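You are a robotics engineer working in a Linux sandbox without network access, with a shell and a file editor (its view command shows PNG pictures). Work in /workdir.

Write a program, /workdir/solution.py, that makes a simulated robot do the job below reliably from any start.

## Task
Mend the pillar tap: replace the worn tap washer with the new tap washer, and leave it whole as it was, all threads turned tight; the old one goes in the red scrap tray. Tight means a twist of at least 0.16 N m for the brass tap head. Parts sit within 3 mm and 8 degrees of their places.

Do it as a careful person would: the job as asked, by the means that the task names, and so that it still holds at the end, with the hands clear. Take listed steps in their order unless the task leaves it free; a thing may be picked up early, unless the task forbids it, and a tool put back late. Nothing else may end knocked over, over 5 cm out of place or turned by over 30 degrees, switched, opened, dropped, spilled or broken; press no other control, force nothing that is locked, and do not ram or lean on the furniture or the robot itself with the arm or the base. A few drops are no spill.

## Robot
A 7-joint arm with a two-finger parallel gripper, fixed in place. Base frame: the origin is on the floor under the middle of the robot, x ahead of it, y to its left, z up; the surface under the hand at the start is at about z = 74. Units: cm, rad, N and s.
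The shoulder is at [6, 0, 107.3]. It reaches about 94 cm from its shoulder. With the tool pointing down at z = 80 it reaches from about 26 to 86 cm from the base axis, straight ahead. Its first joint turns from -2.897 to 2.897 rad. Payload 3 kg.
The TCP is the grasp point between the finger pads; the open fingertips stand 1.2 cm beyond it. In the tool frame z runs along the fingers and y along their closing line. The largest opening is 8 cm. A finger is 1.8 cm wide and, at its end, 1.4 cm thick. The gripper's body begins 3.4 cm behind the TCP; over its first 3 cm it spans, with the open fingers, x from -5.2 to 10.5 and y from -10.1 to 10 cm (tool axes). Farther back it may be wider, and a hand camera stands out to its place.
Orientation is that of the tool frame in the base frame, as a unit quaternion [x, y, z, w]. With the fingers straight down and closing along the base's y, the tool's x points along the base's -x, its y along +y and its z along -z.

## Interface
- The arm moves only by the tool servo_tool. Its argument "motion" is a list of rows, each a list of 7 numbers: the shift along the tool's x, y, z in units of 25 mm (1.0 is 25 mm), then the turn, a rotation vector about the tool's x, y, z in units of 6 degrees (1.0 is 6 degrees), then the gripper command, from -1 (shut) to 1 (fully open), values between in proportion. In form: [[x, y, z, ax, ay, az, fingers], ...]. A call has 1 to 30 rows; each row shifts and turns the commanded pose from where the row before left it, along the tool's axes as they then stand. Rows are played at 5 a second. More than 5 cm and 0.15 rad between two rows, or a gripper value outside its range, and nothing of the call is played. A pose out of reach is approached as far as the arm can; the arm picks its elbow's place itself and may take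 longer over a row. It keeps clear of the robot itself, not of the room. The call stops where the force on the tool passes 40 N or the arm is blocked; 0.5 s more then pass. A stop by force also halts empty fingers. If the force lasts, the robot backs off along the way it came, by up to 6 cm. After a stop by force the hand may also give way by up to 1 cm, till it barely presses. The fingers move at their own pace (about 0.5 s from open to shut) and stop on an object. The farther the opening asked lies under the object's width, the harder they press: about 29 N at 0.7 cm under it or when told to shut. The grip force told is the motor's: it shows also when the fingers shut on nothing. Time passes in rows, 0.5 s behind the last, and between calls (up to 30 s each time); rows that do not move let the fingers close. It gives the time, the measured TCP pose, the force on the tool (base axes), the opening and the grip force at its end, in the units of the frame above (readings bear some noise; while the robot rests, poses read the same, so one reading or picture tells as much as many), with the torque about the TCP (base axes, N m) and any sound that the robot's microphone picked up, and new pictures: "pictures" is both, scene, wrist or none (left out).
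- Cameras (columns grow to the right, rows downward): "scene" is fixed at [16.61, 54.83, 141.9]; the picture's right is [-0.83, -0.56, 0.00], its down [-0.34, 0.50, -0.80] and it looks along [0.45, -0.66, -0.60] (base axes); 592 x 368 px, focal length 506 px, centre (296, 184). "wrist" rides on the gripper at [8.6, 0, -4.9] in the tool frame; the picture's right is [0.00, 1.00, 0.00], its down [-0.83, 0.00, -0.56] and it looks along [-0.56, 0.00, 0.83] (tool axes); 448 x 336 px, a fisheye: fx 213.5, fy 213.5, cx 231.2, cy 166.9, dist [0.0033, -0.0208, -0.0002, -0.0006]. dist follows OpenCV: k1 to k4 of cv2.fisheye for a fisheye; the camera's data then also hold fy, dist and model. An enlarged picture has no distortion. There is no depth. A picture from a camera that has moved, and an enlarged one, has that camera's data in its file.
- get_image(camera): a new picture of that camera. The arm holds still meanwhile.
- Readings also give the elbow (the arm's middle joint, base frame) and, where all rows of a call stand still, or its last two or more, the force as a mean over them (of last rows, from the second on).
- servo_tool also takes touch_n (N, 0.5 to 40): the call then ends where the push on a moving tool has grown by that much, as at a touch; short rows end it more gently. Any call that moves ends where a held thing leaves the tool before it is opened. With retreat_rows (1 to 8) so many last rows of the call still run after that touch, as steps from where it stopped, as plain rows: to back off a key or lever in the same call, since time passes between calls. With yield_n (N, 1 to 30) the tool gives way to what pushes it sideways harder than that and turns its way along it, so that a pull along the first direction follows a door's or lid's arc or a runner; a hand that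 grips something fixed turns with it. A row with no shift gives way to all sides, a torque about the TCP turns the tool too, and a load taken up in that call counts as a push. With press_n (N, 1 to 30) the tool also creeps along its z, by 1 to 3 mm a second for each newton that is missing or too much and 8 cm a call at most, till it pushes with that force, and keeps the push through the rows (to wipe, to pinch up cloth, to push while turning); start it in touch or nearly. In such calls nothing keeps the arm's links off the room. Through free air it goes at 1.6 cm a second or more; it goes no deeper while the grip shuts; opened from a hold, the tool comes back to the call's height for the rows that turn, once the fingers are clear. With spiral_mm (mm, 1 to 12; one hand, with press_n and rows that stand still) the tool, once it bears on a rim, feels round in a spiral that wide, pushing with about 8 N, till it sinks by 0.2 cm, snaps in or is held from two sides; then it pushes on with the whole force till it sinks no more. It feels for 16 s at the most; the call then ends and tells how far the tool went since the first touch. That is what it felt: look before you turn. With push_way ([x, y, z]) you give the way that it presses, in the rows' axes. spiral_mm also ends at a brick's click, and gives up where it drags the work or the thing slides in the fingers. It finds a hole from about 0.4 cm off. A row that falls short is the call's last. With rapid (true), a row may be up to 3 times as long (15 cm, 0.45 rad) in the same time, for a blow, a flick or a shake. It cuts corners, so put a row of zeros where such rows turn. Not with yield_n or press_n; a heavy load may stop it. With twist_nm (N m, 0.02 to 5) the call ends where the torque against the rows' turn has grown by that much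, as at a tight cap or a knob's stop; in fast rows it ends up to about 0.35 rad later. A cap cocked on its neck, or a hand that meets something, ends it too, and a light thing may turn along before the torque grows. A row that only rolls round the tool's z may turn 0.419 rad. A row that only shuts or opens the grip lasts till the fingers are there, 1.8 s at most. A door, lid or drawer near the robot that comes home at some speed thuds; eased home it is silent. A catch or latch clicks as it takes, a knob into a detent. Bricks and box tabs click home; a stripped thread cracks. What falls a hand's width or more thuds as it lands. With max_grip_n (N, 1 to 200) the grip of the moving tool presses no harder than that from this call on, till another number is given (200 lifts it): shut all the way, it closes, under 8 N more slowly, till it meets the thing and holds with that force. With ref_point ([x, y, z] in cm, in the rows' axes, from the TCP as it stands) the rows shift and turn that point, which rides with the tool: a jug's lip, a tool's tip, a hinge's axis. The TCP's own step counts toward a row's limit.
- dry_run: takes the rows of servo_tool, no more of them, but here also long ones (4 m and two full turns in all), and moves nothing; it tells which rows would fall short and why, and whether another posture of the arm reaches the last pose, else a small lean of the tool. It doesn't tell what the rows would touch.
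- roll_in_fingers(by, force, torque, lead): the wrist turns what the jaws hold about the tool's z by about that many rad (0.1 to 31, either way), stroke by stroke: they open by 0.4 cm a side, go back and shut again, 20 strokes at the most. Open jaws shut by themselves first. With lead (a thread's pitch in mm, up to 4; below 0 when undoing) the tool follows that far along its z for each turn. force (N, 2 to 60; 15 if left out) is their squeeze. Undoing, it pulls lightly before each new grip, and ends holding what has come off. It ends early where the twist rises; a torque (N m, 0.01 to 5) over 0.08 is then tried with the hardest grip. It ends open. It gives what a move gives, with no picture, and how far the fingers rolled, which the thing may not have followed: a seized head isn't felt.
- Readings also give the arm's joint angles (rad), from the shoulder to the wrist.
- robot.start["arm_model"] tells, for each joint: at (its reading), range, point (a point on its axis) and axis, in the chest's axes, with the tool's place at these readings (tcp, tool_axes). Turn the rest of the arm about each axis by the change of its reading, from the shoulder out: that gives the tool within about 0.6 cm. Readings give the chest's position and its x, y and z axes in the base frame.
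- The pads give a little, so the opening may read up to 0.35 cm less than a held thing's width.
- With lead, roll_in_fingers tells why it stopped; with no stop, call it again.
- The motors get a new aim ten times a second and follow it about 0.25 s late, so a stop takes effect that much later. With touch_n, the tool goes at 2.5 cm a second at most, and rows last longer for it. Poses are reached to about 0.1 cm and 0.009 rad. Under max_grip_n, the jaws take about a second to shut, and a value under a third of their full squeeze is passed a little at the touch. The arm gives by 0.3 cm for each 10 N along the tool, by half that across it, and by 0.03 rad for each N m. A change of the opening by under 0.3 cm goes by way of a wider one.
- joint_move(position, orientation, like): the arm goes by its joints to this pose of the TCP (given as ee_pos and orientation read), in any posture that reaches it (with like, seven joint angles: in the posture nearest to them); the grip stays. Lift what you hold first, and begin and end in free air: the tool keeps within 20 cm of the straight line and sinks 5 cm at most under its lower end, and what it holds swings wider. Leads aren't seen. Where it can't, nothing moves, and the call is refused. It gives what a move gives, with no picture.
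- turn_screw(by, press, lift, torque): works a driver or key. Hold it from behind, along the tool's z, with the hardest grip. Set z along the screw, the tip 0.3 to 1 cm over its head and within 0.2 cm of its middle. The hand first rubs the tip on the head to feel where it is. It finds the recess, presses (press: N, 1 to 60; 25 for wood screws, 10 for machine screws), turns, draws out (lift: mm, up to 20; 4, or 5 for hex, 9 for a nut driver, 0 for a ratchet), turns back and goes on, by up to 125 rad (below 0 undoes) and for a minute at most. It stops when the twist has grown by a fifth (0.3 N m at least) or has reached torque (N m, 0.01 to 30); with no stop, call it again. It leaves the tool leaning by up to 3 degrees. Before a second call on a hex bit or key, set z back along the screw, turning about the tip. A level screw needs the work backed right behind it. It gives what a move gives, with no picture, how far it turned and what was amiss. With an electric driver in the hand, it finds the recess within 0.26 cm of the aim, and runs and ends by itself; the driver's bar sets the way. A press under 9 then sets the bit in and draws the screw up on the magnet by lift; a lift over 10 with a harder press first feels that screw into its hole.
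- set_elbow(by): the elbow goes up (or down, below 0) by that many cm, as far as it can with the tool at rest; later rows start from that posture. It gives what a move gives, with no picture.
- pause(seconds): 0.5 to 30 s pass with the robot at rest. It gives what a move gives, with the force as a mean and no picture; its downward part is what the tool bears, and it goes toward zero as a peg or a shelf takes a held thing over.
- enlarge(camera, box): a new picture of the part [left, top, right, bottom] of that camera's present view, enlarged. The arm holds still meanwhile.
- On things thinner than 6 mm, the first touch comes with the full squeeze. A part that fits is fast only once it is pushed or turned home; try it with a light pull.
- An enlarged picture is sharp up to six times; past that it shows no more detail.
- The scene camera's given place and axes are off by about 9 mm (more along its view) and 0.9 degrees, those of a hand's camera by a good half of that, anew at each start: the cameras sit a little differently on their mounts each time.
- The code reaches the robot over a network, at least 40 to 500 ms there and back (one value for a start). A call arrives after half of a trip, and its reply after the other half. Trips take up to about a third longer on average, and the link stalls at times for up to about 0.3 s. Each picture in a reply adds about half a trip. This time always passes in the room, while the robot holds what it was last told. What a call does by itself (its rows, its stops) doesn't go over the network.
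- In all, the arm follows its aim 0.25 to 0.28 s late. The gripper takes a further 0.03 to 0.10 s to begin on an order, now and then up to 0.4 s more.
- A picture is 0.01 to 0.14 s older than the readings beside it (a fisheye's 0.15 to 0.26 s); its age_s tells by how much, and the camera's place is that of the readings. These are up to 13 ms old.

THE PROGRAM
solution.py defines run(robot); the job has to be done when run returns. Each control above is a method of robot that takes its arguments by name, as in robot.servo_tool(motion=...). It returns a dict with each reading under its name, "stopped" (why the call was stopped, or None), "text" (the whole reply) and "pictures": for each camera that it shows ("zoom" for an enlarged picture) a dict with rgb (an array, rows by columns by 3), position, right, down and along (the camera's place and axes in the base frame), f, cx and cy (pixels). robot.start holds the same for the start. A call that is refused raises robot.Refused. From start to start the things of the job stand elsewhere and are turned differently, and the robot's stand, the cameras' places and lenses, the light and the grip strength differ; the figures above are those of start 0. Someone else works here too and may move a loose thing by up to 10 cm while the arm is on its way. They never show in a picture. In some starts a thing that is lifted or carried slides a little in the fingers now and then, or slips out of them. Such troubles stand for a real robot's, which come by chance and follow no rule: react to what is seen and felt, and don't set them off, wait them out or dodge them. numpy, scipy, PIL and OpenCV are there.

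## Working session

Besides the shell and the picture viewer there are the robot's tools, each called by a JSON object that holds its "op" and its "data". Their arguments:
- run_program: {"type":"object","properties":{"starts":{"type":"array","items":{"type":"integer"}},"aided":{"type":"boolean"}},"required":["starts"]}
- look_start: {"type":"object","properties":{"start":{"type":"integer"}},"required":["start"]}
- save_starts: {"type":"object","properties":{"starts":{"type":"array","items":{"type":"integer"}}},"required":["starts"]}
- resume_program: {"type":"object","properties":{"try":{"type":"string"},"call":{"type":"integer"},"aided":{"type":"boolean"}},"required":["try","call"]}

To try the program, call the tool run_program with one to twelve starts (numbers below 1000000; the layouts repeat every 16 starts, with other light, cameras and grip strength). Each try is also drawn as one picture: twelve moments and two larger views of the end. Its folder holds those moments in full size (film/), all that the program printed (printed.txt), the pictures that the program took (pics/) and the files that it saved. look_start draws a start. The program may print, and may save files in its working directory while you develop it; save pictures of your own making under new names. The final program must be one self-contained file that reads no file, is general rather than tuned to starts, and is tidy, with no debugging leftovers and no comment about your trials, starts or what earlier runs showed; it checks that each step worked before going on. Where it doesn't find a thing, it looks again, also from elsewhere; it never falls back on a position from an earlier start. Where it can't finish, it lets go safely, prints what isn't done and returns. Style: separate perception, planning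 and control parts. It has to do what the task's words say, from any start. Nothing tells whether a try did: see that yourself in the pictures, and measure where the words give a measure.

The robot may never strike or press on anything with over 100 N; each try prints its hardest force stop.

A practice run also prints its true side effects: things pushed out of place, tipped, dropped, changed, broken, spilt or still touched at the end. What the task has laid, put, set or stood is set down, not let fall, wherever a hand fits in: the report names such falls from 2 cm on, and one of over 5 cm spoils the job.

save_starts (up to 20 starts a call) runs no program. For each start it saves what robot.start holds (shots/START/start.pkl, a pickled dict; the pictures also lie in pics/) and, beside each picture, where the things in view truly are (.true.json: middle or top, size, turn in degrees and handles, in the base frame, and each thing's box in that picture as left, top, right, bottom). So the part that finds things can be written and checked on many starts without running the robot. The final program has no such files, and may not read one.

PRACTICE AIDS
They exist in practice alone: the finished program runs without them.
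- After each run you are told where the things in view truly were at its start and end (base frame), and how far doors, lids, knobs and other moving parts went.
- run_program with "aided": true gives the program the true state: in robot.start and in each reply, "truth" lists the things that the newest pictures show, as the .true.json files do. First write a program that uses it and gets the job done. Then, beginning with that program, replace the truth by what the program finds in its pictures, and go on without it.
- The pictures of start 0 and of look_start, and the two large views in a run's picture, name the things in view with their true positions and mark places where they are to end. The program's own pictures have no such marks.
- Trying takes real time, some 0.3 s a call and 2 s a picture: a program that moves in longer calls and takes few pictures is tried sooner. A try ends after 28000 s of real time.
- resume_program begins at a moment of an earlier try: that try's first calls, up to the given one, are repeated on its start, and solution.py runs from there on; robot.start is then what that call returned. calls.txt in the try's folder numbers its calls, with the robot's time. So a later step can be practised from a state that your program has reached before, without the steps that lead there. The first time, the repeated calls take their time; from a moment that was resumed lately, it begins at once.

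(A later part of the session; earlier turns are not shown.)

```bash
cd /workdir && sed -n 112,175p dev/src/2_perception.py; cat dev/src/3_planning.py
```

```text
        return self.marked(self.mask(colour), points)

    def blobs(self, colour, least=4):
        """Middle and area in pixels of each patch of a colour."""
        _, _, stats, middles = cv2.connectedComponentsWithStats(self.mask(colour).astype(np.uint8))
        return [(middle, area) for middle, area in zip(middles[1:], stats[1:, 4]) if area >= least]

    def hulls(self, pieces, pose):
        pixels = (self.project(pose.place(piece)) for piece in pieces)
        return [points[cv2.convexHull(points.astype(np.float32), returnPoints=False)[:, 0]] for points in pixels]

    def outside(self, pieces, pose, pixels):
        """How many pixels each of these lies outside the pieces' outline."""
        distances = [np.full(len(pixels), np.inf)]
        for hull in self.hulls(pieces, pose):
            sides = np.roll(hull, -1, axis=0) - hull
            normals = sides[:, ::-1] * [1, -1] / np.maximum(np.hypot(*sides.T), 1e-9)[:, None]
            distances.append((pixels @ normals.T - (hull * normals).sum(1)).max(1))
        return np.min(distances, axis=0)

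    def draw(self, pieces, pose):
        canvas = np.zeros(self.lit.shape, np.uint8)
        for hull in self.hulls(pieces, pose):
            cv2.fillConvexPoly(canvas, np.round(16 * hull.clip(-1e4, 1e4)).astype(np.int32), 1, shift=4)
        return canvas > 0


def grown(mask, pixels):
    return cv2.distanceTransform((~mask).astype(np.uint8), cv2.DIST_L2, 3) <= pixels


def crossing(views, pixels):
    """The point nearest to one ray of each view, and the farthest that a ray passes it."""
    rays = [view.rays(pixel) for view, pixel in zip(views, pixels)]
    across = [np.eye(3) - np.outer(ray, ray) for ray in rays]
    point = np.linalg.lstsq(sum(across), sum(a @ v.pose.position for a, v in zip(across, views)), rcond=None)[0]
    return point, max(np.linalg.norm(a @ (point - v.pose.position)) for a, v in zip(across, views))


# ---- the tap

def guess_tap(views):
    """Places for the blue cap, the likeliest first: brass over a board that lies on the table."""
    guesses = []
    for view in views:
        for pixel, area in view.blobs("brass"):
            head = view.on_level(pixel, TABLE_GUESS + HEAD.seat + 2)
            foot = at_height(head, TABLE_GUESS)
            score = (min(1.0, area / view.scale(head) ** 2 / 5)
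                     * view.shows("wood", foot + ring(3.3, BOARD_TOP)).mean()
                     * view.shows("table", foot + ring(7.5)).mean())
            if score > 0.01 and 20 < gap(foot, 0) < 100:
                guesses.append((score, foot + CAP_TOP * UP))
    return best_first(guesses)


def find_cap(views):
    """The blue cap, where two views agree on it and show the brass head under it."""
    found = []
    for pair in itertools.combinations(views, 2):
        for blobs in itertools.product(*(view.blobs("blue", 8) for view in pair)):
            cap, miss = crossing(pair, [pixel for pixel, _ in blobs])
            head = cap + ring(1.2, HEAD.seat + 1.5 - CAP_TOP)
            if miss < 1.5 and all(0.4 < area / view.scale(cap) ** 2 < 2.4 and view.shows("brass", head).mean() > 0.25


# ======================================================================== planning

REACH = (33.0, 83.0)     # from the base's axis, at the table
SHOULDER = np.array([6.0, 0.0, 107.3])
ARM_LENGTH, WRIST_OFFSET, HAND_LENGTH = 71.7, 8.8, 20.7
LOOK_HEIGHT = 13.0       # of the tool over the table
HIGH = 32.0              # clear of the leaflets
STEEP = 1.9              # the slope of a leaflet's face
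PITCHES = np.array([-34, -25, -15, 0, 15, 30, 40, 50]) * DEG    # as far as the hand can lean at the table

# These show the cap from all sides and in all parts of the picture; they close in as its place gets surer.
STATIONS = [(0, 0, 14, 80, 0, 0), (3, 5, 10, 40, 0, 0), (-3, 0, 8, 0, 18, 0), (0, 0, 7, 0, -20, 0),
            (0, 0, 5, 0, 0, 20), (0, 0, 5, -40, 0, -20), (0, 0, 3, -80, 0, 0), (0, 0, 2, 0, 0, 0),
            (0, 0, 3, 80, 0, 0), (0, 0, 3, 160, 0, 0)]


def open_width(width):
    return min(8.0, width + 1.4)


def box_distance(boxes, points):
    if not len(points):
        return np.inf
    outside = np.maximum(np.maximum(boxes[:, :1] - points, points - boxes[:, 1:]), 0)
    return np.sqrt((outside ** 2).sum(2).min())


def lowest_corner(boxes, tool):
    up = tool.axes[2]
    return tool.z + np.minimum(boxes[:, 0] * up, boxes[:, 1] * up).sum(1).min()


def within_reach(point, spare=0.5):
    """The nearest place on the same level that the tool gets to with the fingers down."""
    point = at_height(point * max(1, REACH[0] / gap(point, 0)), point[2])
    rise = point[2] + HAND_LENGTH - SHOULDER[2]
    limit = WRIST_OFFSET + np.sqrt(ARM_LENGTH ** 2 - rise ** 2) - spare
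    return at_height(SHOULDER + (point - SHOULDER) * min(1, limit / gap(point, SHOULDER)), point[2])


def raised(tool, z, spare=0.5):
    """The tool at a greater height, drawn in if it would be out of reach there."""
    return Pose(within_reach(at_height(tool.position, z), spare), tool.axes) if z > tool.z else tool


def wrist_allows(tool):
    way = bearing(tool.position)
    return WRIST_RANGE[0] <= tool_angles(tool)[0] - way <= WRIST_RANGE[1] and tool.axes[:, 2] @ heading(way) < 0.45


def survey_poses(point, table):
    """High poses from which the hand's camera sees the table round a point."""
    way = bearing(point)
    return [tool_pose(within_reach(at_height(point - back * heading(way), table + HIGH), 6), way + turn * DEG)
            for back, turn in ((16, 0), (3, -80), (3, 80))]


def calibration_pose(cap, ahead, left, up, yaw, pitch, roll):
    """The tool's pose at one of the stations round the cap, drawn in if the arm would have to stretch for it."""
    yaw = bearing(cap) + yaw * DEG
    tool = tool_pose(standing(cap, yaw).place([ahead, left, up]), yaw, pitch * DEG, roll * DEG)
    under_wrist = tool.place([0, 0, -HAND_LENGTH]) - HAND_LENGTH * UP
    return tool.shifted(within_reach(under_wrist, 2.0) - under_wrist)


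def screwed(pose, angle):
    """A pose on the tap's axis, carried along the thread; a positive angle undoes."""
    return pose.turned(angle * UP).shifted(THREAD_PITCH * angle / (2 * np.pi) * UP)


def nearest_turn(part, pose, yaw):
    """The same pose of an upright part, with the one of its like turns that is nearest to a yaw."""
    return pose @ standing([0, 0, 0], part.symmetry * np.round(wrapped(yaw - pose.yaw) / part.symmetry))


def askew(part, pose, home):
    return abs(wrapped(pose.yaw - home.yaw, part.symmetry)) > 6.5 * DEG


def tool_at(part, pose):
    """The tool at a part's proper grip, its yaw being the part's."""
    return pose @ tool_pose(part.grip_height * UP, 0)


def best_pitch(part, grip):
    """How far from steady a held part can be put on a table (under 1: it stands), and the tool's pitch for that."""
    options = [(9.0, 0.0)]
    for pitch in np.arange(-50, 81, 2.5) * DEG:
        tool = tool_pose([0, 0, 0], 0, pitch)
        held = tool @ grip
        ground = part.heights(held).min()
        if lowest_corner(HAND, tool) > ground + 0.5 and lowest_corner(finger_boxes(2.0), tool) > ground - 0.2:
            fault = held.tilt / part.steady if held.tilt < part.steady else 2 + abs(held.tilt - part.fallen[0])
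            options.append((fault, pitch))
    return min(options)


@dataclass
class Grasp:
    tool: Pose
    opening: float
    width: float = None      # at which the fingers should stop; None where the part turns as they shut


def proper_grasp(part, pose):
    return Grasp(tool_at(part, pose), open_width(part.grip_width), part.grip_width)


class Bench:
    """What stands where on the table, and the room that this leaves the hand."""

    def __init__(self, tap, views):
        self.tap = tap                    # at the table under its axis, x along the spout
        self.table = tap.z
        self.tray = None
        self.parts = {part: standing(tap.position + part.seat * UP) for part in (WORN, HEAD, HANDLE)}
        for view in views:
            self.tray = find_tray(view, self.table) or self.tray
        self.spares = [at_height(place, self.table) for view in views
                       for place in likely_places(NEW, view, self.table, self.near_tap, self.screens(NEW))
                       if view.shows("table", place - UP + ring(3.0)).mean() > 0.6]
        if self.spares:
            self.parts[NEW] = standing(max(self.spares, key=lambda place: (gap(self.spares, place) < 2).sum()))
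        self.map_clutter(views)

    def map_clutter(self, views):
        """Takes whatever else covers the table to rise steeply behind its near edge, as a leaflet does."""
        cells = np.array([self.tap.position + ring(radius, corners=240) for radius in np.arange(1.0, 55.0)])
        flat = cells.reshape(-1, 3)
        known = self.over_board(flat, 1.5) | self.over_tray(flat, 2.0)
        if NEW in self.parts:
            known |= gap(flat, self.parts[NEW].position) < 3
        self.covered = ~(bare_table(views, flat) | known).reshape(cells.shape[:2])
        depth = np.zeros(self.covered.shape)
        for index in range(1, len(depth)):
            depth[index] = (depth[index - 1] + 1) * self.covered[index]
        self.clutter = (cells + np.minimum(STEEP * depth - 1, 27)[..., None] * UP)[self.covered]

    def near_tap(self, points):
        return gap(points, self.tap.position) < 35

    def is_open(self, points):
        """For each point, whether no stranger stood there at first."""
        rings, spokes = self.covered.shape
        offset = (points - self.tap.position).T
        radius = np.hypot(*offset[:2]).round().astype(int)
        spoke = np.round(bearing(offset) * spokes / (2 * np.pi)).astype(int) % spokes
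        fringed = cv2.dilate(self.covered.astype(np.uint8), np.ones((3, 3))) > 0
        free = ~fringed[np.clip(radius - 1, 0, rings - 1), spoke] & (radius < rings)
        return np.any([free] + [gap(points, spare) < 2.5 for spare in self.spares], axis=0)

    def over_board(self, points, margin=0.0):
        along, across, _ = self.tap.local(points).T
        lengthwise = (along > BOARD_ALONG[0] - margin) & (along < BOARD_ALONG[1] + margin)
        return lengthwise & (abs(across) < BOARD_ACROSS + margin)

    def over_tray(self, points, margin=0.0):
        if self.tray is None:
            return np.zeros(np.shape(points)[:-1], bool)
        return (np.abs(self.tray.local(points))[..., :2] < TRAY_SIZE[:2] / 2 + margin).all(-1)

    def in_tap(self, point):
        return gap(point, self.tap.position) < 3 and point[2] > self.table + 6.5

    def on_tap(self, part, pose):
        return self.in_tap(pose.place(part.middle))

    def grounds(self, part, point):
        """The places at or under a point on which a part may rest."""
        if self.in_tap(point):
            return [self.tap.position + (part.seat + rise) * UP for rise in (0, 0.8, 1.7)]
        heights = [TRAY_FLOOR if self.over_tray(point) else 0] + [BOARD_TOP] * int(self.over_board(point, 2.0))
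        return [at_height(point, self.table + height) for height in heights]

    def screens(self, part, point=None):
        """Convex pieces that may hide a part or be taken for it. In the tap, the wall mirrors the washers."""
        if point is not None and self.in_tap(point):
            fixed = [lathe((1.45, WORN.seat), (1.45, RIM_TOP))] if part.sole else []
            others = [other for other, pose in self.parts.items() if not self.on_tap(other, pose)]
        else:
            fixed, others = TAP_BODY, self.parts
        return [self.tap.place(piece) for piece in fixed] + [
            self.parts[other].place(piece) for other in others if other is not part for piece in other.pieces]

    def suspects(self, part, view, near, most_doubt):
        """Places at which a view may show a part, by its colour or as a small thing; the likeliest first.

        A place is doubted as it lies far from where the part was lost, and as the colour spreads too far round it.
        """
        screens = self.screens(part)
        places = likely_places(part, view, self.table, self.is_open, screens)
        screens.append(self.tap.place(lattice(BOARD_ALONG, [-BOARD_ACROSS, BOARD_ACROSS], [0, BOARD_TOP])))
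        if self.tray is not None:
            screens.append(self.tray.place(lattice([-0.5, 0.5], [-0.5, 0.5], [0, 1]) * TRAY_SIZE))
        others = small_things(view, self.table + 1.0, screens)
        places += list(others[self.is_open(others)])
        doubts = [gap(place, near) + 60 * view.shows(part.colour, place + ring(part.size + 1)).mean()
                  for place in places]
        return best_first((-doubt, place) for doubt, place in zip(doubts, places)
                          if doubt < most_doubt and gap(place, within_reach(place)) < 12)

    def obstacles(self, without=None, give=0.0):
        """Points on all that stands on the table; the loose clutter is taken to give way by so much."""
        clutter = self.clutter - STEEP * give * UP
        column = lathe(*[(2.1, z) for z in np.linspace(BOARD_TOP, RIM_TOP, 8)], corners=12)
        spout = lattice(np.arange(3.0, 9.5), [-0.9, 0, 0.9], [6.0, 7.5, 8.7])
        bend = lattice(np.arange(5.0, 9.5), [-0.6, 0.6], [9.7])
        board = lattice(np.arange(BOARD_ALONG[0], BOARD_ALONG[1] + 0.1), np.arange(-BOARD_ACROSS, BOARD_ACROSS + 0.1),
                        [BOARD_TOP])
        points = [clutter[clutter[:, 2] > self.table - 1.5], self.tap.place(np.vstack([column, spout, bend, board]))]
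        points += [pose.place(part.points) for part, pose in self.parts.items() if part is not without]
        if self.tray is not None:
            top = lattice(np.linspace(-0.5, 0.5, 21), np.linspace(-0.5, 0.5, 17), [0.5, 1.0])
            points.append(self.tray.place(top[np.abs(top[:, :2]).max(1) > 0.49] * TRAY_SIZE))
        return np.vstack(points)

    def room(self, tool, boxes, obstacles):
        """The least distance from some boxes that ride with the tool to the table and the obstacles."""
        near = obstacles[gap(obstacles, tool.position) < 26]
        return min(box_distance(boxes, tool.local(near)), lowest_corner(boxes, tool) - self.table)

    def ease(self, tool, opening, obstacles):
        """How freely the hand comes down to a pose; None where it doesn't fit."""
        if not wrist_allows(tool) or lowest_corner(HAND, tool) < self.table + 0.25:
            return None
        near = obstacles[gap(obstacles, tool.position) < 30]
        body = fingers = np.inf
        for rise in (0, 2, 5, 9):
            points = tool.shifted(rise * UP).local(near)
            body = min(body, box_distance(HAND, points))
            fingers = min(fingers, box_distance(finger_boxes(opening), points))
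            if body < 0.3 or fingers < 0.1:
                return None
        yaw, pitch, _ = tool_angles(tool)
        turn = yaw - bearing(tool.position)     # a leaning hand is easiest across the line of the arm
        strain = 0.15 * abs(turn - 20 * DEG) + abs(pitch) * (0.5 + abs(turn - 90 * DEG))
        return min(body, 3.0) + 2 * min(fingers, 1.0) - strain

    def route(self, start, goal, opening, load=None):
        """Up, across and down, with the hand and its load (points in the tool's frame) clear of all."""
        boxes = np.vstack([HAND, finger_boxes(opening)])
        if load is not None:
            boxes = np.vstack([boxes, [[load.min(0), load.max(0)]]])
        obstacles = self.obstacles()
        z = max(start.z, goal.z)
        while z < self.table + HIGH:
            across = between(raised(start, z), raised(goal, z), 2.0, 0.2)
            at_ends = min(self.room(raised(end, z), boxes, obstacles) for end in (start, goal))
            if min(self.room(pose, boxes, obstacles) for pose in across) > np.clip(at_ends - 0.3, 0.5, 1.5):
                break
            z += 1.5
        return [raised(start, z), raised(goal, z), goal]

    def viewpoints(self, point):
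        """Two poses with room for the hand that show a point from different sides, nothing in between."""
        obstacles = self.obstacles()
        screens = obstacles[(gap(obstacles, point) < 15) & (obstacles[:, 2] > point[2] + 1.5)]
        boxes = np.vstack([HAND, finger_boxes(8.0, 0.0)])
        options = []
        for turn in np.arange(-90, 181, 30) * DEG:
            yaw = bearing(point) + turn
            z = max(self.table + LOOK_HEIGHT, point[2] + 4.5)
            tool = tool_pose(within_reach(at_height(point - 2 * heading(yaw), z), 2.0), yaw)
            while tool.z < self.table + HIGH and self.room(tool, boxes, obstacles) < 1.2:
                tool = raised(tool, tool.z + 2, 2.0)
            sight = point + np.linspace(0.1, 0.9, 12)[:, None] * (tool.place([8.6, 0, -4.9]) - point)
            view = np.linalg.norm(screens[:, None] - sight, axis=2).min(initial=3.5)
            options.append((view - 0.1 * tool.z - 0.2 * abs(turn - 20 * DEG), turn, tool))
        pairs = [pair for pair in itertools.combinations(options, 2) if 80 * DEG < pair[1][1] - pair[0][1] < 160 * DEG]
        return [tool for _, _, tool in max(pairs, key=lambda pair: pair[0][0] + pair[1][0])]

    def free_spots(self, near):
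        """Places to put a part down, the best first: close by, in easy reach and well away from everything else."""
        obstacles = self.obstacles()
        spots = self.tap.position + lattice(np.arange(-36, 37, 2.0), np.arange(-36, 37, 2.0), [0])
        spots = spots[(gap(spots, 0) > REACH[0] + 4) & (gap(spots, 0) < REACH[1] - 5)]
        space = np.array([gap(obstacles, spot).min() for spot in spots])
        costs = gap(spots, near) + 5 * np.maximum(11 - space, 0) + 0.7 * np.maximum(abs(gap(spots, 0) - 55) - 8, 0)
        return spots[np.argsort(costs)][space[np.argsort(costs)] > 5]

    def grasps(self, part, pose, goal=None):
        """The proper grips of an upright part, the best first. The wrist must also suit the part's goal."""
        obstacles = self.obstacles(part)
        options = []
        for spin in np.arange(0, 2 * np.pi - 0.01, part.symmetry):
            turn = standing([0, 0, 0], spin)
            grasp = proper_grasp(part, pose @ turn)
            ease = self.ease(grasp.tool, grasp.opening, obstacles) if pose.tilt < 15 * DEG else None
            if ease is not None and (goal is None or wrist_allows(tool_at(part, goal @ turn))):
                options.append((ease, grasp))
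        return best_first(options)

    def over_ground(self, tool, skin):
        """The tool, raised till the fingertips clear what a part lies on."""
        ground = max(self.table, skin[:, 2].min())
        return tool.shifted(max(0, ground + 0.15 - lowest_corner(finger_boxes(0.0), tool)) * UP)

    def pinches(self, part, pose):
        """Other grips, for a part that has fallen or stands in a corner; first those that let it be stood up."""
        obstacles = self.obstacles(part)
        skin = pose.place(part.skin)
        options = []
        for rod in part.rods:
            points = pose.place(rod.points)
            along = points[-1] - points[0]
            step = np.pi if gap(along, 0) > 0.3 * np.linalg.norm(along) else 30 * DEG
            opening = open_width(rod.width)
            boxes = np.vstack([HAND, finger_boxes(opening, rod.width + 0.4)])
            for point, turn, pitch in itertools.product(points, np.arange(0, 2 * np.pi - 0.01, step), PITCHES):
                tool = self.over_ground(tool_pose(point, bearing(along) + turn, pitch), skin)
                ease = self.ease(tool, opening, obstacles) if box_distance(boxes, tool.local(skin)) > 0.12 else None
                if ease is not None:
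                    fault, _ = best_pitch(part, tool.inverse() @ pose)
                    score = ease - 5 * min(fault, 2) - 0.3 * gap(point, points[0])
                    options.append((score, Grasp(tool, opening, rod.width)))
        return best_first(options)

    def grabs(self, part, pose, give=0.0):
        """Grips round the middle of a part from any side, which only serve to get it out of a corner."""
        obstacles = self.obstacles(part, give)
        skin = pose.place(part.skin)
        options = []
        for yaw, pitch in itertools.product(np.arange(0, 360, 7.5) * DEG, np.arange(-30, 46, 7.5) * DEG):
            tool = self.over_ground(tool_pose(pose.place(part.balance * UP), yaw, pitch), skin)
            ahead, across, _ = standing(tool.position, yaw).local(skin).T
            passed = across[abs(ahead) < 1.3 + 3 * abs(np.sin(pitch))]
            tool = tool.shifted((passed.min() + passed.max()) / 2 * heading(yaw + np.pi / 2))
            opening = open_width(np.ptp(passed))
            ease = self.ease(tool, opening, obstacles) if box_distance(HAND, tool.local(skin)) > 0.3 else None
            if ease is not None:
                options.append((ease - 0.5 * opening, Grasp(tool, opening)))
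        return best_first(options)

    def set_downs(self, part, grip, width, spot, pitch=None):
        """Tool poses that stand a held part on a spot, or put it there at a given pitch; the best first.

        A part that can't be stood from this grip is laid across the line of the arm, where the next grip can.
        """
        obstacles = self.obstacles()
        fault, pitch = best_pitch(part, grip) if pitch is None else (0, pitch)
        options = []
        for turn in (np.arange(-90, 181, 15) if fault < 1 else np.array([75, 90, 105])) * DEG:
            tool = tool_pose(spot, bearing(spot) + turn, pitch)
            held = tool @ grip
            tool = tool.shifted(at_height(spot - held.place(part.middle), spot[2] - part.heights(held).min()))
            ease = self.ease(tool, open_width(width), obstacles)
            if ease is not None:
                options.append((ease, tool))
        return best_first(options)
```

```bash
cd /workdir && cat dev/src/4_control.py
```

```text
# ========================================================================= control

class Mishap(Exception):
    """Something went wrong that another try may put right."""
    weight = 1


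class Impasse(Mishap):
    """A whole search, for a thing or for a grip, has found nothing; that is seldom worth repeating."""
    weight = 9


class Arm:
    """Moves the hand by rows of servo_tool, and keeps track of the pose that it was told."""
    STRAIGHT = 0.47          # the elbow joint's angle in the stretched arm

    def __init__(self, robot):
        self.robot = robot
        self.reading = robot.start
        self.aim = self.pose
        self.fingers = 1.0
        self.holding = 0.0       # the width of what is held

    @property
    def pose(self):
        return Pose(self.reading["ee_pos"], Rotation.from_quat(self.reading["orientation"]).as_matrix())

    @property
    def width(self):
        return self.reading["width"]

    def rows(self, poses):
        rows = []
        for before, after in zip([self.aim] + poses, poses):
            step = before.inverse() @ after
            turn = Rotation.from_matrix(step.axes).as_rotvec()
            rows.append(np.r_[step.position / 2.5, turn / (6 * DEG), self.fingers].tolist())
        return rows

    def play(self, poses, **options):
        """One call. Returns why it was stopped, if it was."""
        self.reading = self.robot.servo_tool(motion=self.rows(poses), **options)
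        stop = self.reading["stopped"] or ""
        elsewhere = stop or "press_n" in options or "out of reach" in self.reading["text"]
        self.aim = self.pose if elsewhere else poses[-1]
        self.check_hold()
        return stop

    def rest(self, seconds=0.5):
        self.reading = self.robot.pause(seconds=seconds)
        self.check_hold()

    def check_hold(self):
        if not self.holding:
            return
        if self.width < 0.3 or "left the tool" in (self.reading["stopped"] or ""):
            self.holding = 0.0
            raise Mishap("the part slipped out of the fingers")
        if abs(self.width - self.holding) > 0.25:
            self.holding = self.width
            raise Mishap("the part slid in the fingers")

    def move(self, goal, pace=4.0, turn=0.13, **guards):
        """Goes to a pose. Returns False where one of the guards (touch_n, twist_nm) ended the move."""
        for _ in range(8):
            poses = between(self.aim, goal, pace, turn)
            stop = self.play(poses[:30], **guards)
            if not stop and len(poses) <= 30:
                return True
            if stop and "left the tool" not in stop:
                if guards:
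                    return False
                break
        raise Mishap(f"the arm was held up ({stop or 'out of reach'})")

    def mind_elbow(self):
        """Puts right an elbow that has gone past straight or swung far out. Returns whether it had to."""
        joints = list(self.reading["joint angles"])
        if joints[3] < self.STRAIGHT - 0.05:
            joints[3] = self.STRAIGHT + 1.0
            self.robot.joint_move(position=self.reading["ee_pos"], orientation=self.reading["orientation"], like=joints)
        elif abs(joints[2]) < 0.9 or self.pose.tilt < 170 * DEG:     # a leaning hand may need the elbow out
            return False
        self.reading = self.robot.set_elbow(by=40)
        self.aim = self.pose
        self.check_hold()
        return True

    def reaches(self, route):
        poses = [pose for start, goal in zip([self.aim] + route, route) for pose in between(start, goal, 30, 1.0)]
        return "short" not in self.robot.dry_run(motion=self.rows(poses))["text"]

    def comes_down_to(self, tool):
        return self.reaches([tool.shifted(8 * UP), tool])

    def settle(self, goal):
        """Creeps to a pose in free air, and takes up what the joints' friction leaves over."""
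        self.move(goal, pace=0.5)
        for _ in range(3):
            miss = goal.position - self.pose.position
            twist = Rotation.from_matrix(goal.axes @ self.pose.axes.T).as_rotvec()
            if np.linalg.norm(miss) < 0.07 and np.linalg.norm(twist) < 0.012:
                break
            self.aim = goal.shifted(-0.6 * miss).turned(-0.6 * twist)
            self.move(goal)

    def press(self, force, seconds=5, **options):
        """Pushes along the fingers, giving way to the side."""
        self.play([self.aim] * int(5 * seconds), press_n=force, **(options or {"yield_n": 1}))

    def open(self, width):
        self.fingers = float(np.clip(width / 4 - 1, -1, 1))
        self.holding = 0.0
        self.play([self.aim])

    def close(self, squeeze):
        self.fingers = -1.0
        self.play([self.aim] * 3, max_grip_n=squeeze)
        self.holding = self.width if self.width > 0.3 else 0.0


class Eyes:
    """Takes pictures and hands them out as views."""

    def __init__(self, robot, arm):
        self.robot, self.arm = robot, arm
        self.lens = robot.start["pictures"]["wrist"]
        self.on_tool = arm.pose.inverse() @ told_pose(self.lens)
        self.hues = {name: table_hue(picture["rgb"]) for name, picture in robot.start["pictures"].items()}
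        self.mounts = {name: Pose([0, 0, 0]) for name in self.hues}

    def view(self, picture, camera):
        view = View(picture, self.hues[camera], self.mounts[camera])
        if camera == "wrist":
            view.mark_hand(self.arm.pose, self.arm.width)
        return view

    def overview(self, camera="wrist"):
        return self.view(self.robot.get_image(camera=camera)["pictures"][camera], camera)

    def close_up(self, point, radius):
        self.arm.rest()
        camera = Camera(self.lens, self.arm.pose @ self.on_tool @ self.mounts["wrist"])
        size = np.array(np.shape(self.lens["rgb"])[1::-1]) - 1
        half = np.clip(radius * camera.scale(point), 37, size[1] / 2 - 1)
        middle = np.clip(camera.project(point), half, size - half)
        box = np.r_[middle - half, middle + half].round().astype(int).tolist()
        return self.view(self.robot.enlarge(camera="wrist", box=box)["pictures"]["zoom"], "wrist")
```

```bash
cd /workdir && sed -n 1,300p dev/src/5_job.py
```

```text
# ============================================================================= job

PATIENCE = 25            # the weight of mishaps after which a step is given up
TIGHT = 0.36             # N m; well over the least that counts as tight


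class Job:
    def __init__(self, robot):
        self.troubles = (Mishap, robot.Refused, ValueError, cv2.error)    # the last two: a picture that makes no sense
        self.arm = Arm(robot)
        self.eyes = Eyes(robot, self.arm)
        self.bench = None
        self.homes = {}      # part: its pose in the whole tap
        self.lost = {}       # part: where it was last known to be
        self.held = None     # the part in the hand,
        self.grip = None     # its pose in the tool's frame,
        self.lean = None     # and, where that pose is unsure, the pitch at which it was picked up
        self.dropped = set()  # parts that have fallen to where they are
        self.foiled = []     # tool poses at which a grip has failed
        self.doubted = []    # places from which a part has seemed to move

    def run(self):
        steps = [("find the tap", self.find_tap),
                 ("take the handle off", self.take_handle_off),
                 ("take the head out", self.take_head_out),
                 ("put the worn washer in the scrap tray", self.scrap_worn_washer),
                 ("put the new washer in", self.fit_new_washer),
                 ("screw the head in tight", self.fit_head),
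                 ("push the handle on", self.fit_handle),
                 ("see that the worn washer is still in the tray", self.scrap_worn_washer)]
        try:
            while steps and self.persist(*steps[0]):
                steps.pop(0)
        finally:
            self.withdraw()
            print("Not done: " + "; ".join(name for name, _ in steps) if steps else "The tap is mended.")

    def persist(self, name, step):
        """Tries a step, with the hand emptied before each new try."""
        patience = PATIENCE
        while patience > 0:
            try:
                self.empty_hand()
                step()
                return True
            except self.troubles as trouble:
                print(f"While trying to {name}: {trouble}")
                patience -= getattr(trouble, "weight", Mishap.weight)
        return False

    def empty_hand(self):
        """Notes a part that has slipped out as lost, and puts down one that is still held."""
        part = self.held
        if part is None:
            return
        if not self.arm.holding:
            self.lost[part] = self.arm.pose.position
            self.dropped.add(part)
            self.held = None
        elif not self.bench.on_tap(part, self.arm.pose @ self.grip) or self.lifts_freely():
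            self.check_grip()
            self.lift()
            self.park()
        else:
            self.release()

    def withdraw(self):
        """Lets go of whatever is held, on a free spot or else straight below, and takes the hand up."""
        arm = self.arm
        table = self.bench.table if self.bench else TABLE_GUESS

        def lower():
            if arm.holding:
                arm.move(arm.aim.lifted_to(table), pace=0.4, touch_n=2.5)
                arm.open(open_width(arm.width))

        def rise():
            arm.move(raised(arm.aim, table + HIGH), pace=2.0)

        for step in (self.empty_hand, lower, rise):
            try:
                step()
            except self.troubles as trouble:
                print(f"While letting go: {trouble}")

    # ---- the steps

    def find_tap(self):
        """Finds the tap, and measures it and the hand camera's mount on the handle's blue cap."""
        views, cap = self.search_tap()
        self.bench = self.map_bench(views, cap)
        sightings = []
        boxes = np.vstack([HAND, finger_boxes(8.0)])
        for station in STATIONS:
            tool = calibration_pose(cap, *station)
            if self.bench.room(tool, boxes, self.bench.obstacles()) < 0.7 or not self.arm.reaches([tool]):
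                continue
            self.travel(tool)
            close_up = self.eyes.close_up(cap - 0.5 * UP, 4.0)
            pixel = cap_pixel(close_up, cap)
            if pixel is None:
                continue
            mount, place, misfit = calibrate([*sightings, (close_up, pixel)], cap)
            if misfit < 0.1:
                sightings.append((close_up, pixel))
                cap, self.eyes.mounts["wrist"] = place, mount
                for view in views + [view for view, _ in sightings]:
                    view.remount(mount)
                self.bench = self.map_bench(views, cap)
        if len(sightings) < 6:
            raise Mishap("too few close views agree on the blue cap")
        self.homes[HANDLE] = self.bench.parts[HANDLE] = handle_under([view for view, _ in sightings], cap)

    def take_handle_off(self):
        pose = self.locate(HANDLE)
        if self.bench.on_tap(HANDLE, pose):
            self.pick_up(HANDLE, pose)
            self.park()
            self.confirm(HANDLE, lambda pose: not self.bench.on_tap(HANDLE, pose), "is still on the tap")

    def take_head_out(self):
        pose = self.locate(HEAD)
        self.homes.setdefault(HEAD, standing(self.bench.tap.position + HEAD.seat * UP, pose.yaw))
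        if self.bench.on_tap(HEAD, pose):
            if self.in_thread(pose):
                self.unscrew(pose)
                self.lift()
            else:
                self.pick_up(HEAD, pose)
            self.park()
            self.confirm(HEAD, lambda pose: not self.bench.on_tap(HEAD, pose), "is still on the tap")

    def scrap_worn_washer(self):
        pose = self.locate(WORN)
        if not self.bench.on_tap(WORN, pose):
            self.find_tray()
            if self.in_tray(pose) and WORN not in self.dropped:
                return
        self.dropped.discard(WORN)
        self.pick_up(WORN, pose)
        tray = self.find_tray().position
        if not self.set_down(tray + TRAY_FLOOR * UP, lambda: gap(self.find_tray(go=False).position, tray) < 1):
            raise Mishap("the tray has moved or has no room for the hand")
        self.confirm(WORN, self.in_tray, "isn't in the tray")

    def fit_new_washer(self):
        home = standing(self.bench.tap.position + NEW.seat * UP)

        def seated(pose):
            top = pose.place(NEW.height * UP) - home.place(NEW.height * UP)
            return abs(top[2]) < 0.25 and gap(top, 0) < 0.35

        pose = self.locate(NEW)
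        if seated(pose) and NEW not in self.dropped:
            return
        self.fetch(NEW, pose)
        home = standing(home.position, (tool_pose(home.position, bearing(home.position)) @ self.grip).yaw)
        self.offer(home, RIM_TOP - NEW.seat)
        self.push_home(home, 0.15)
        self.release()
        self.confirm(NEW, seated, "isn't seated")

    def fit_head(self):
        """The thread ends at the turn at which it was started, so a head that ends askew is started anew."""
        home = self.homes[HEAD]
        self.seat_head(home)
        for _ in range(2):
            if askew(HEAD, self.bench.parts[HEAD], home):
                self.take_head_out()
                self.seat_head(home)

    def seat_head(self, home):
        pose = self.locate(HEAD)
        if self.in_thread(pose):
            self.grip_hexagon(pose, 140 * DEG)
        else:
            if not self.bench.on_tap(HEAD, pose):
                self.fit_new_washer()      # sees that it is still seated
            self.fetch(HEAD, pose, home)
            self.offer(home, NEW.seat + NEW.height - HEAD.seat)
        self.push_home(home, 0.8)
        pose = self.arm.pose @ self.grip
        self.screw_in(standing(at_height(home.position, pose.z), pose.yaw))
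        self.release()
        self.confirm(HEAD, lambda pose: abs(pose.z - home.z) < 0.2, "isn't down on its seat")

    def fit_handle(self):
        home = self.homes[HANDLE]

        def in_place(pose):
            return (gap(pose.position, home.position) < 0.25 and abs(pose.z - home.z) < 0.17 and pose.tilt < 5 * DEG
                    and not askew(HANDLE, pose, home))

        pose = self.locate(HANDLE)
        if in_place(pose) and HANDLE not in self.dropped:
            return
        self.fetch(HANDLE, pose, home)
        self.offer(home, HEAD.seat + HEAD.height - HANDLE.seat)
        self.push_home(home, 0.6)
        self.arm.move(self.arm.aim.shifted(-1.0 * UP), pace=0.1, touch_n=10)
        self.release()
        self.confirm(HANDLE, in_place, "isn't in its place")

    # ---- looking

    def search_tap(self):
        """Views from round the tap and the rough place of its cap; sweeps the table if no picture shows it."""
        arm, eyes = self.arm, self.eyes
        first = [eyes.overview("wrist"), eyes.overview("scene")]
        arm.move(raised(arm.aim, TABLE_GUESS + HIGH))
        tried = []
        for way in [None] + [angle * DEG for angle in (0, 45, 90, -45, -90)]:
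            if way is not None:
                arm.move(tool_pose(at_height(45 * heading(way), TABLE_GUESS + HIGH + 5), way))
                first = [eyes.overview("wrist"), eyes.overview("scene")]
            for guess in guess_tap(first)[:3]:
                if any(gap(guess, other) < 6 for other in tried):
                    continue
                tried.append(guess)
                views = []
                for tool in survey_poses(guess, TABLE_GUESS):
                    arm.move(tool)
                    views.append(eyes.overview())
                cap = find_cap(views)
                if cap is not None and gap(cap, guess) < 12:
                    return first[:1] + views, cap
        raise Impasse("no tap is in sight")

    @staticmethod
    def map_bench(views, cap):
        foot = cap - CAP_TOP * UP
        return Bench(standing(foot, find_spout(views, foot)), views)

    def look_round(self, near):
        """Overviews from here, then from higher up: of a place, and of the table round the tap."""
        yield self.eyes.overview()
        tap = self.bench.tap.position
        side = 22 * heading(bearing(tap) + np.pi / 2)
        for point in (near, tap, 0.75 * tap + side, 0.75 * tap - side):
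            for tool in survey_poses(point, self.bench.table):
                self.travel(tool)
                yield self.eyes.overview()
        yield self.eyes.overview("scene")

    def find_tray(self, go=True):
        bench = self.bench
        if go and bench.tray is not None:
            self.travel(bench.viewpoints(bench.tray.position)[0])
        for view in self.look_round((bench.tray or bench.tap).position):
            tray = find_tray(view, bench.table)
            if tray is not None:
                bench.tray = tray
                return tray
        raise Impasse("the scrap tray isn't in sight")

    def locate(self, part):
        """The part's pose, looked for where it should be, and then wherever its colour shows."""
        bench = self.bench
        if part in bench.parts and part not in self.lost:
            near = bench.parts[part].place(part.middle)
            if self.inspect(part, near, bench.parts[part]):
                return bench.parts[part]
            self.lost[part] = near
        near = self.lost.setdefault(part, bench.tap.position)
        yaw = (bench.parts.get(part) or self.homes.get(part) or bench.tap).yaw
        bench.parts[part] = standing(bench.tap.position + (part.seat + 1) * UP, yaw)    # most in the way there
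        tap_top = bench.tap.position + (part.seat + part.middle[2]) * UP
        self.view_from(bench.viewpoints(at_height(near, bench.table))[0])
        tried = []
        for turn, view in enumerate(self.look_round(near)):
            for place in bench.suspects(part, view, near, most_doubt=35 + 6 * turn)[:3] + [tap_top]:
                if all(np.linalg.norm(place - other) > 2.5 for other in tried):
                    tried.append(place)
                    if self.inspect(part, place):
                        del self.lost[part]
                        if bench.over_tray(bench.parts[part].position, 7.0):    # the fall may have pushed the tray
                            self.find_tray()
                        return bench.parts[part]
        raise Impasse(f"the {part.name} isn't in sight")

    def view_from(self, tool):
        self.travel(tool)
        if self.held is None and self.arm.fingers < 1:
            self.arm.open(8.0)

    def inspect(self, part, near, expected=None):
        """Measures the part's pose near a place, from two sides. Returns whether it is there."""
        bench = self.bench
        yaw = tool_angles(self.arm.aim)[0]
        views = []
        for tool in sorted(bench.viewpoints(near), key=lambda tool: abs(tool_angles(tool)[0] - yaw)):
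            self.view_from(tool)
            views.append(self.eyes.close_up(near, part.size + (1.5 if expected else 3.5)))
        pose = measure_pose(part, views, bench.grounds(part, near), expected, bench.screens(part, near))
        if pose is None:
            return False
        if pose.tilt < (15 if part.sole and bench.on_tap(part, pose) else 6) * DEG:
            pose = standing(pose.place(part.grip_height * UP) - part.grip_height * UP, pose.yaw)
```

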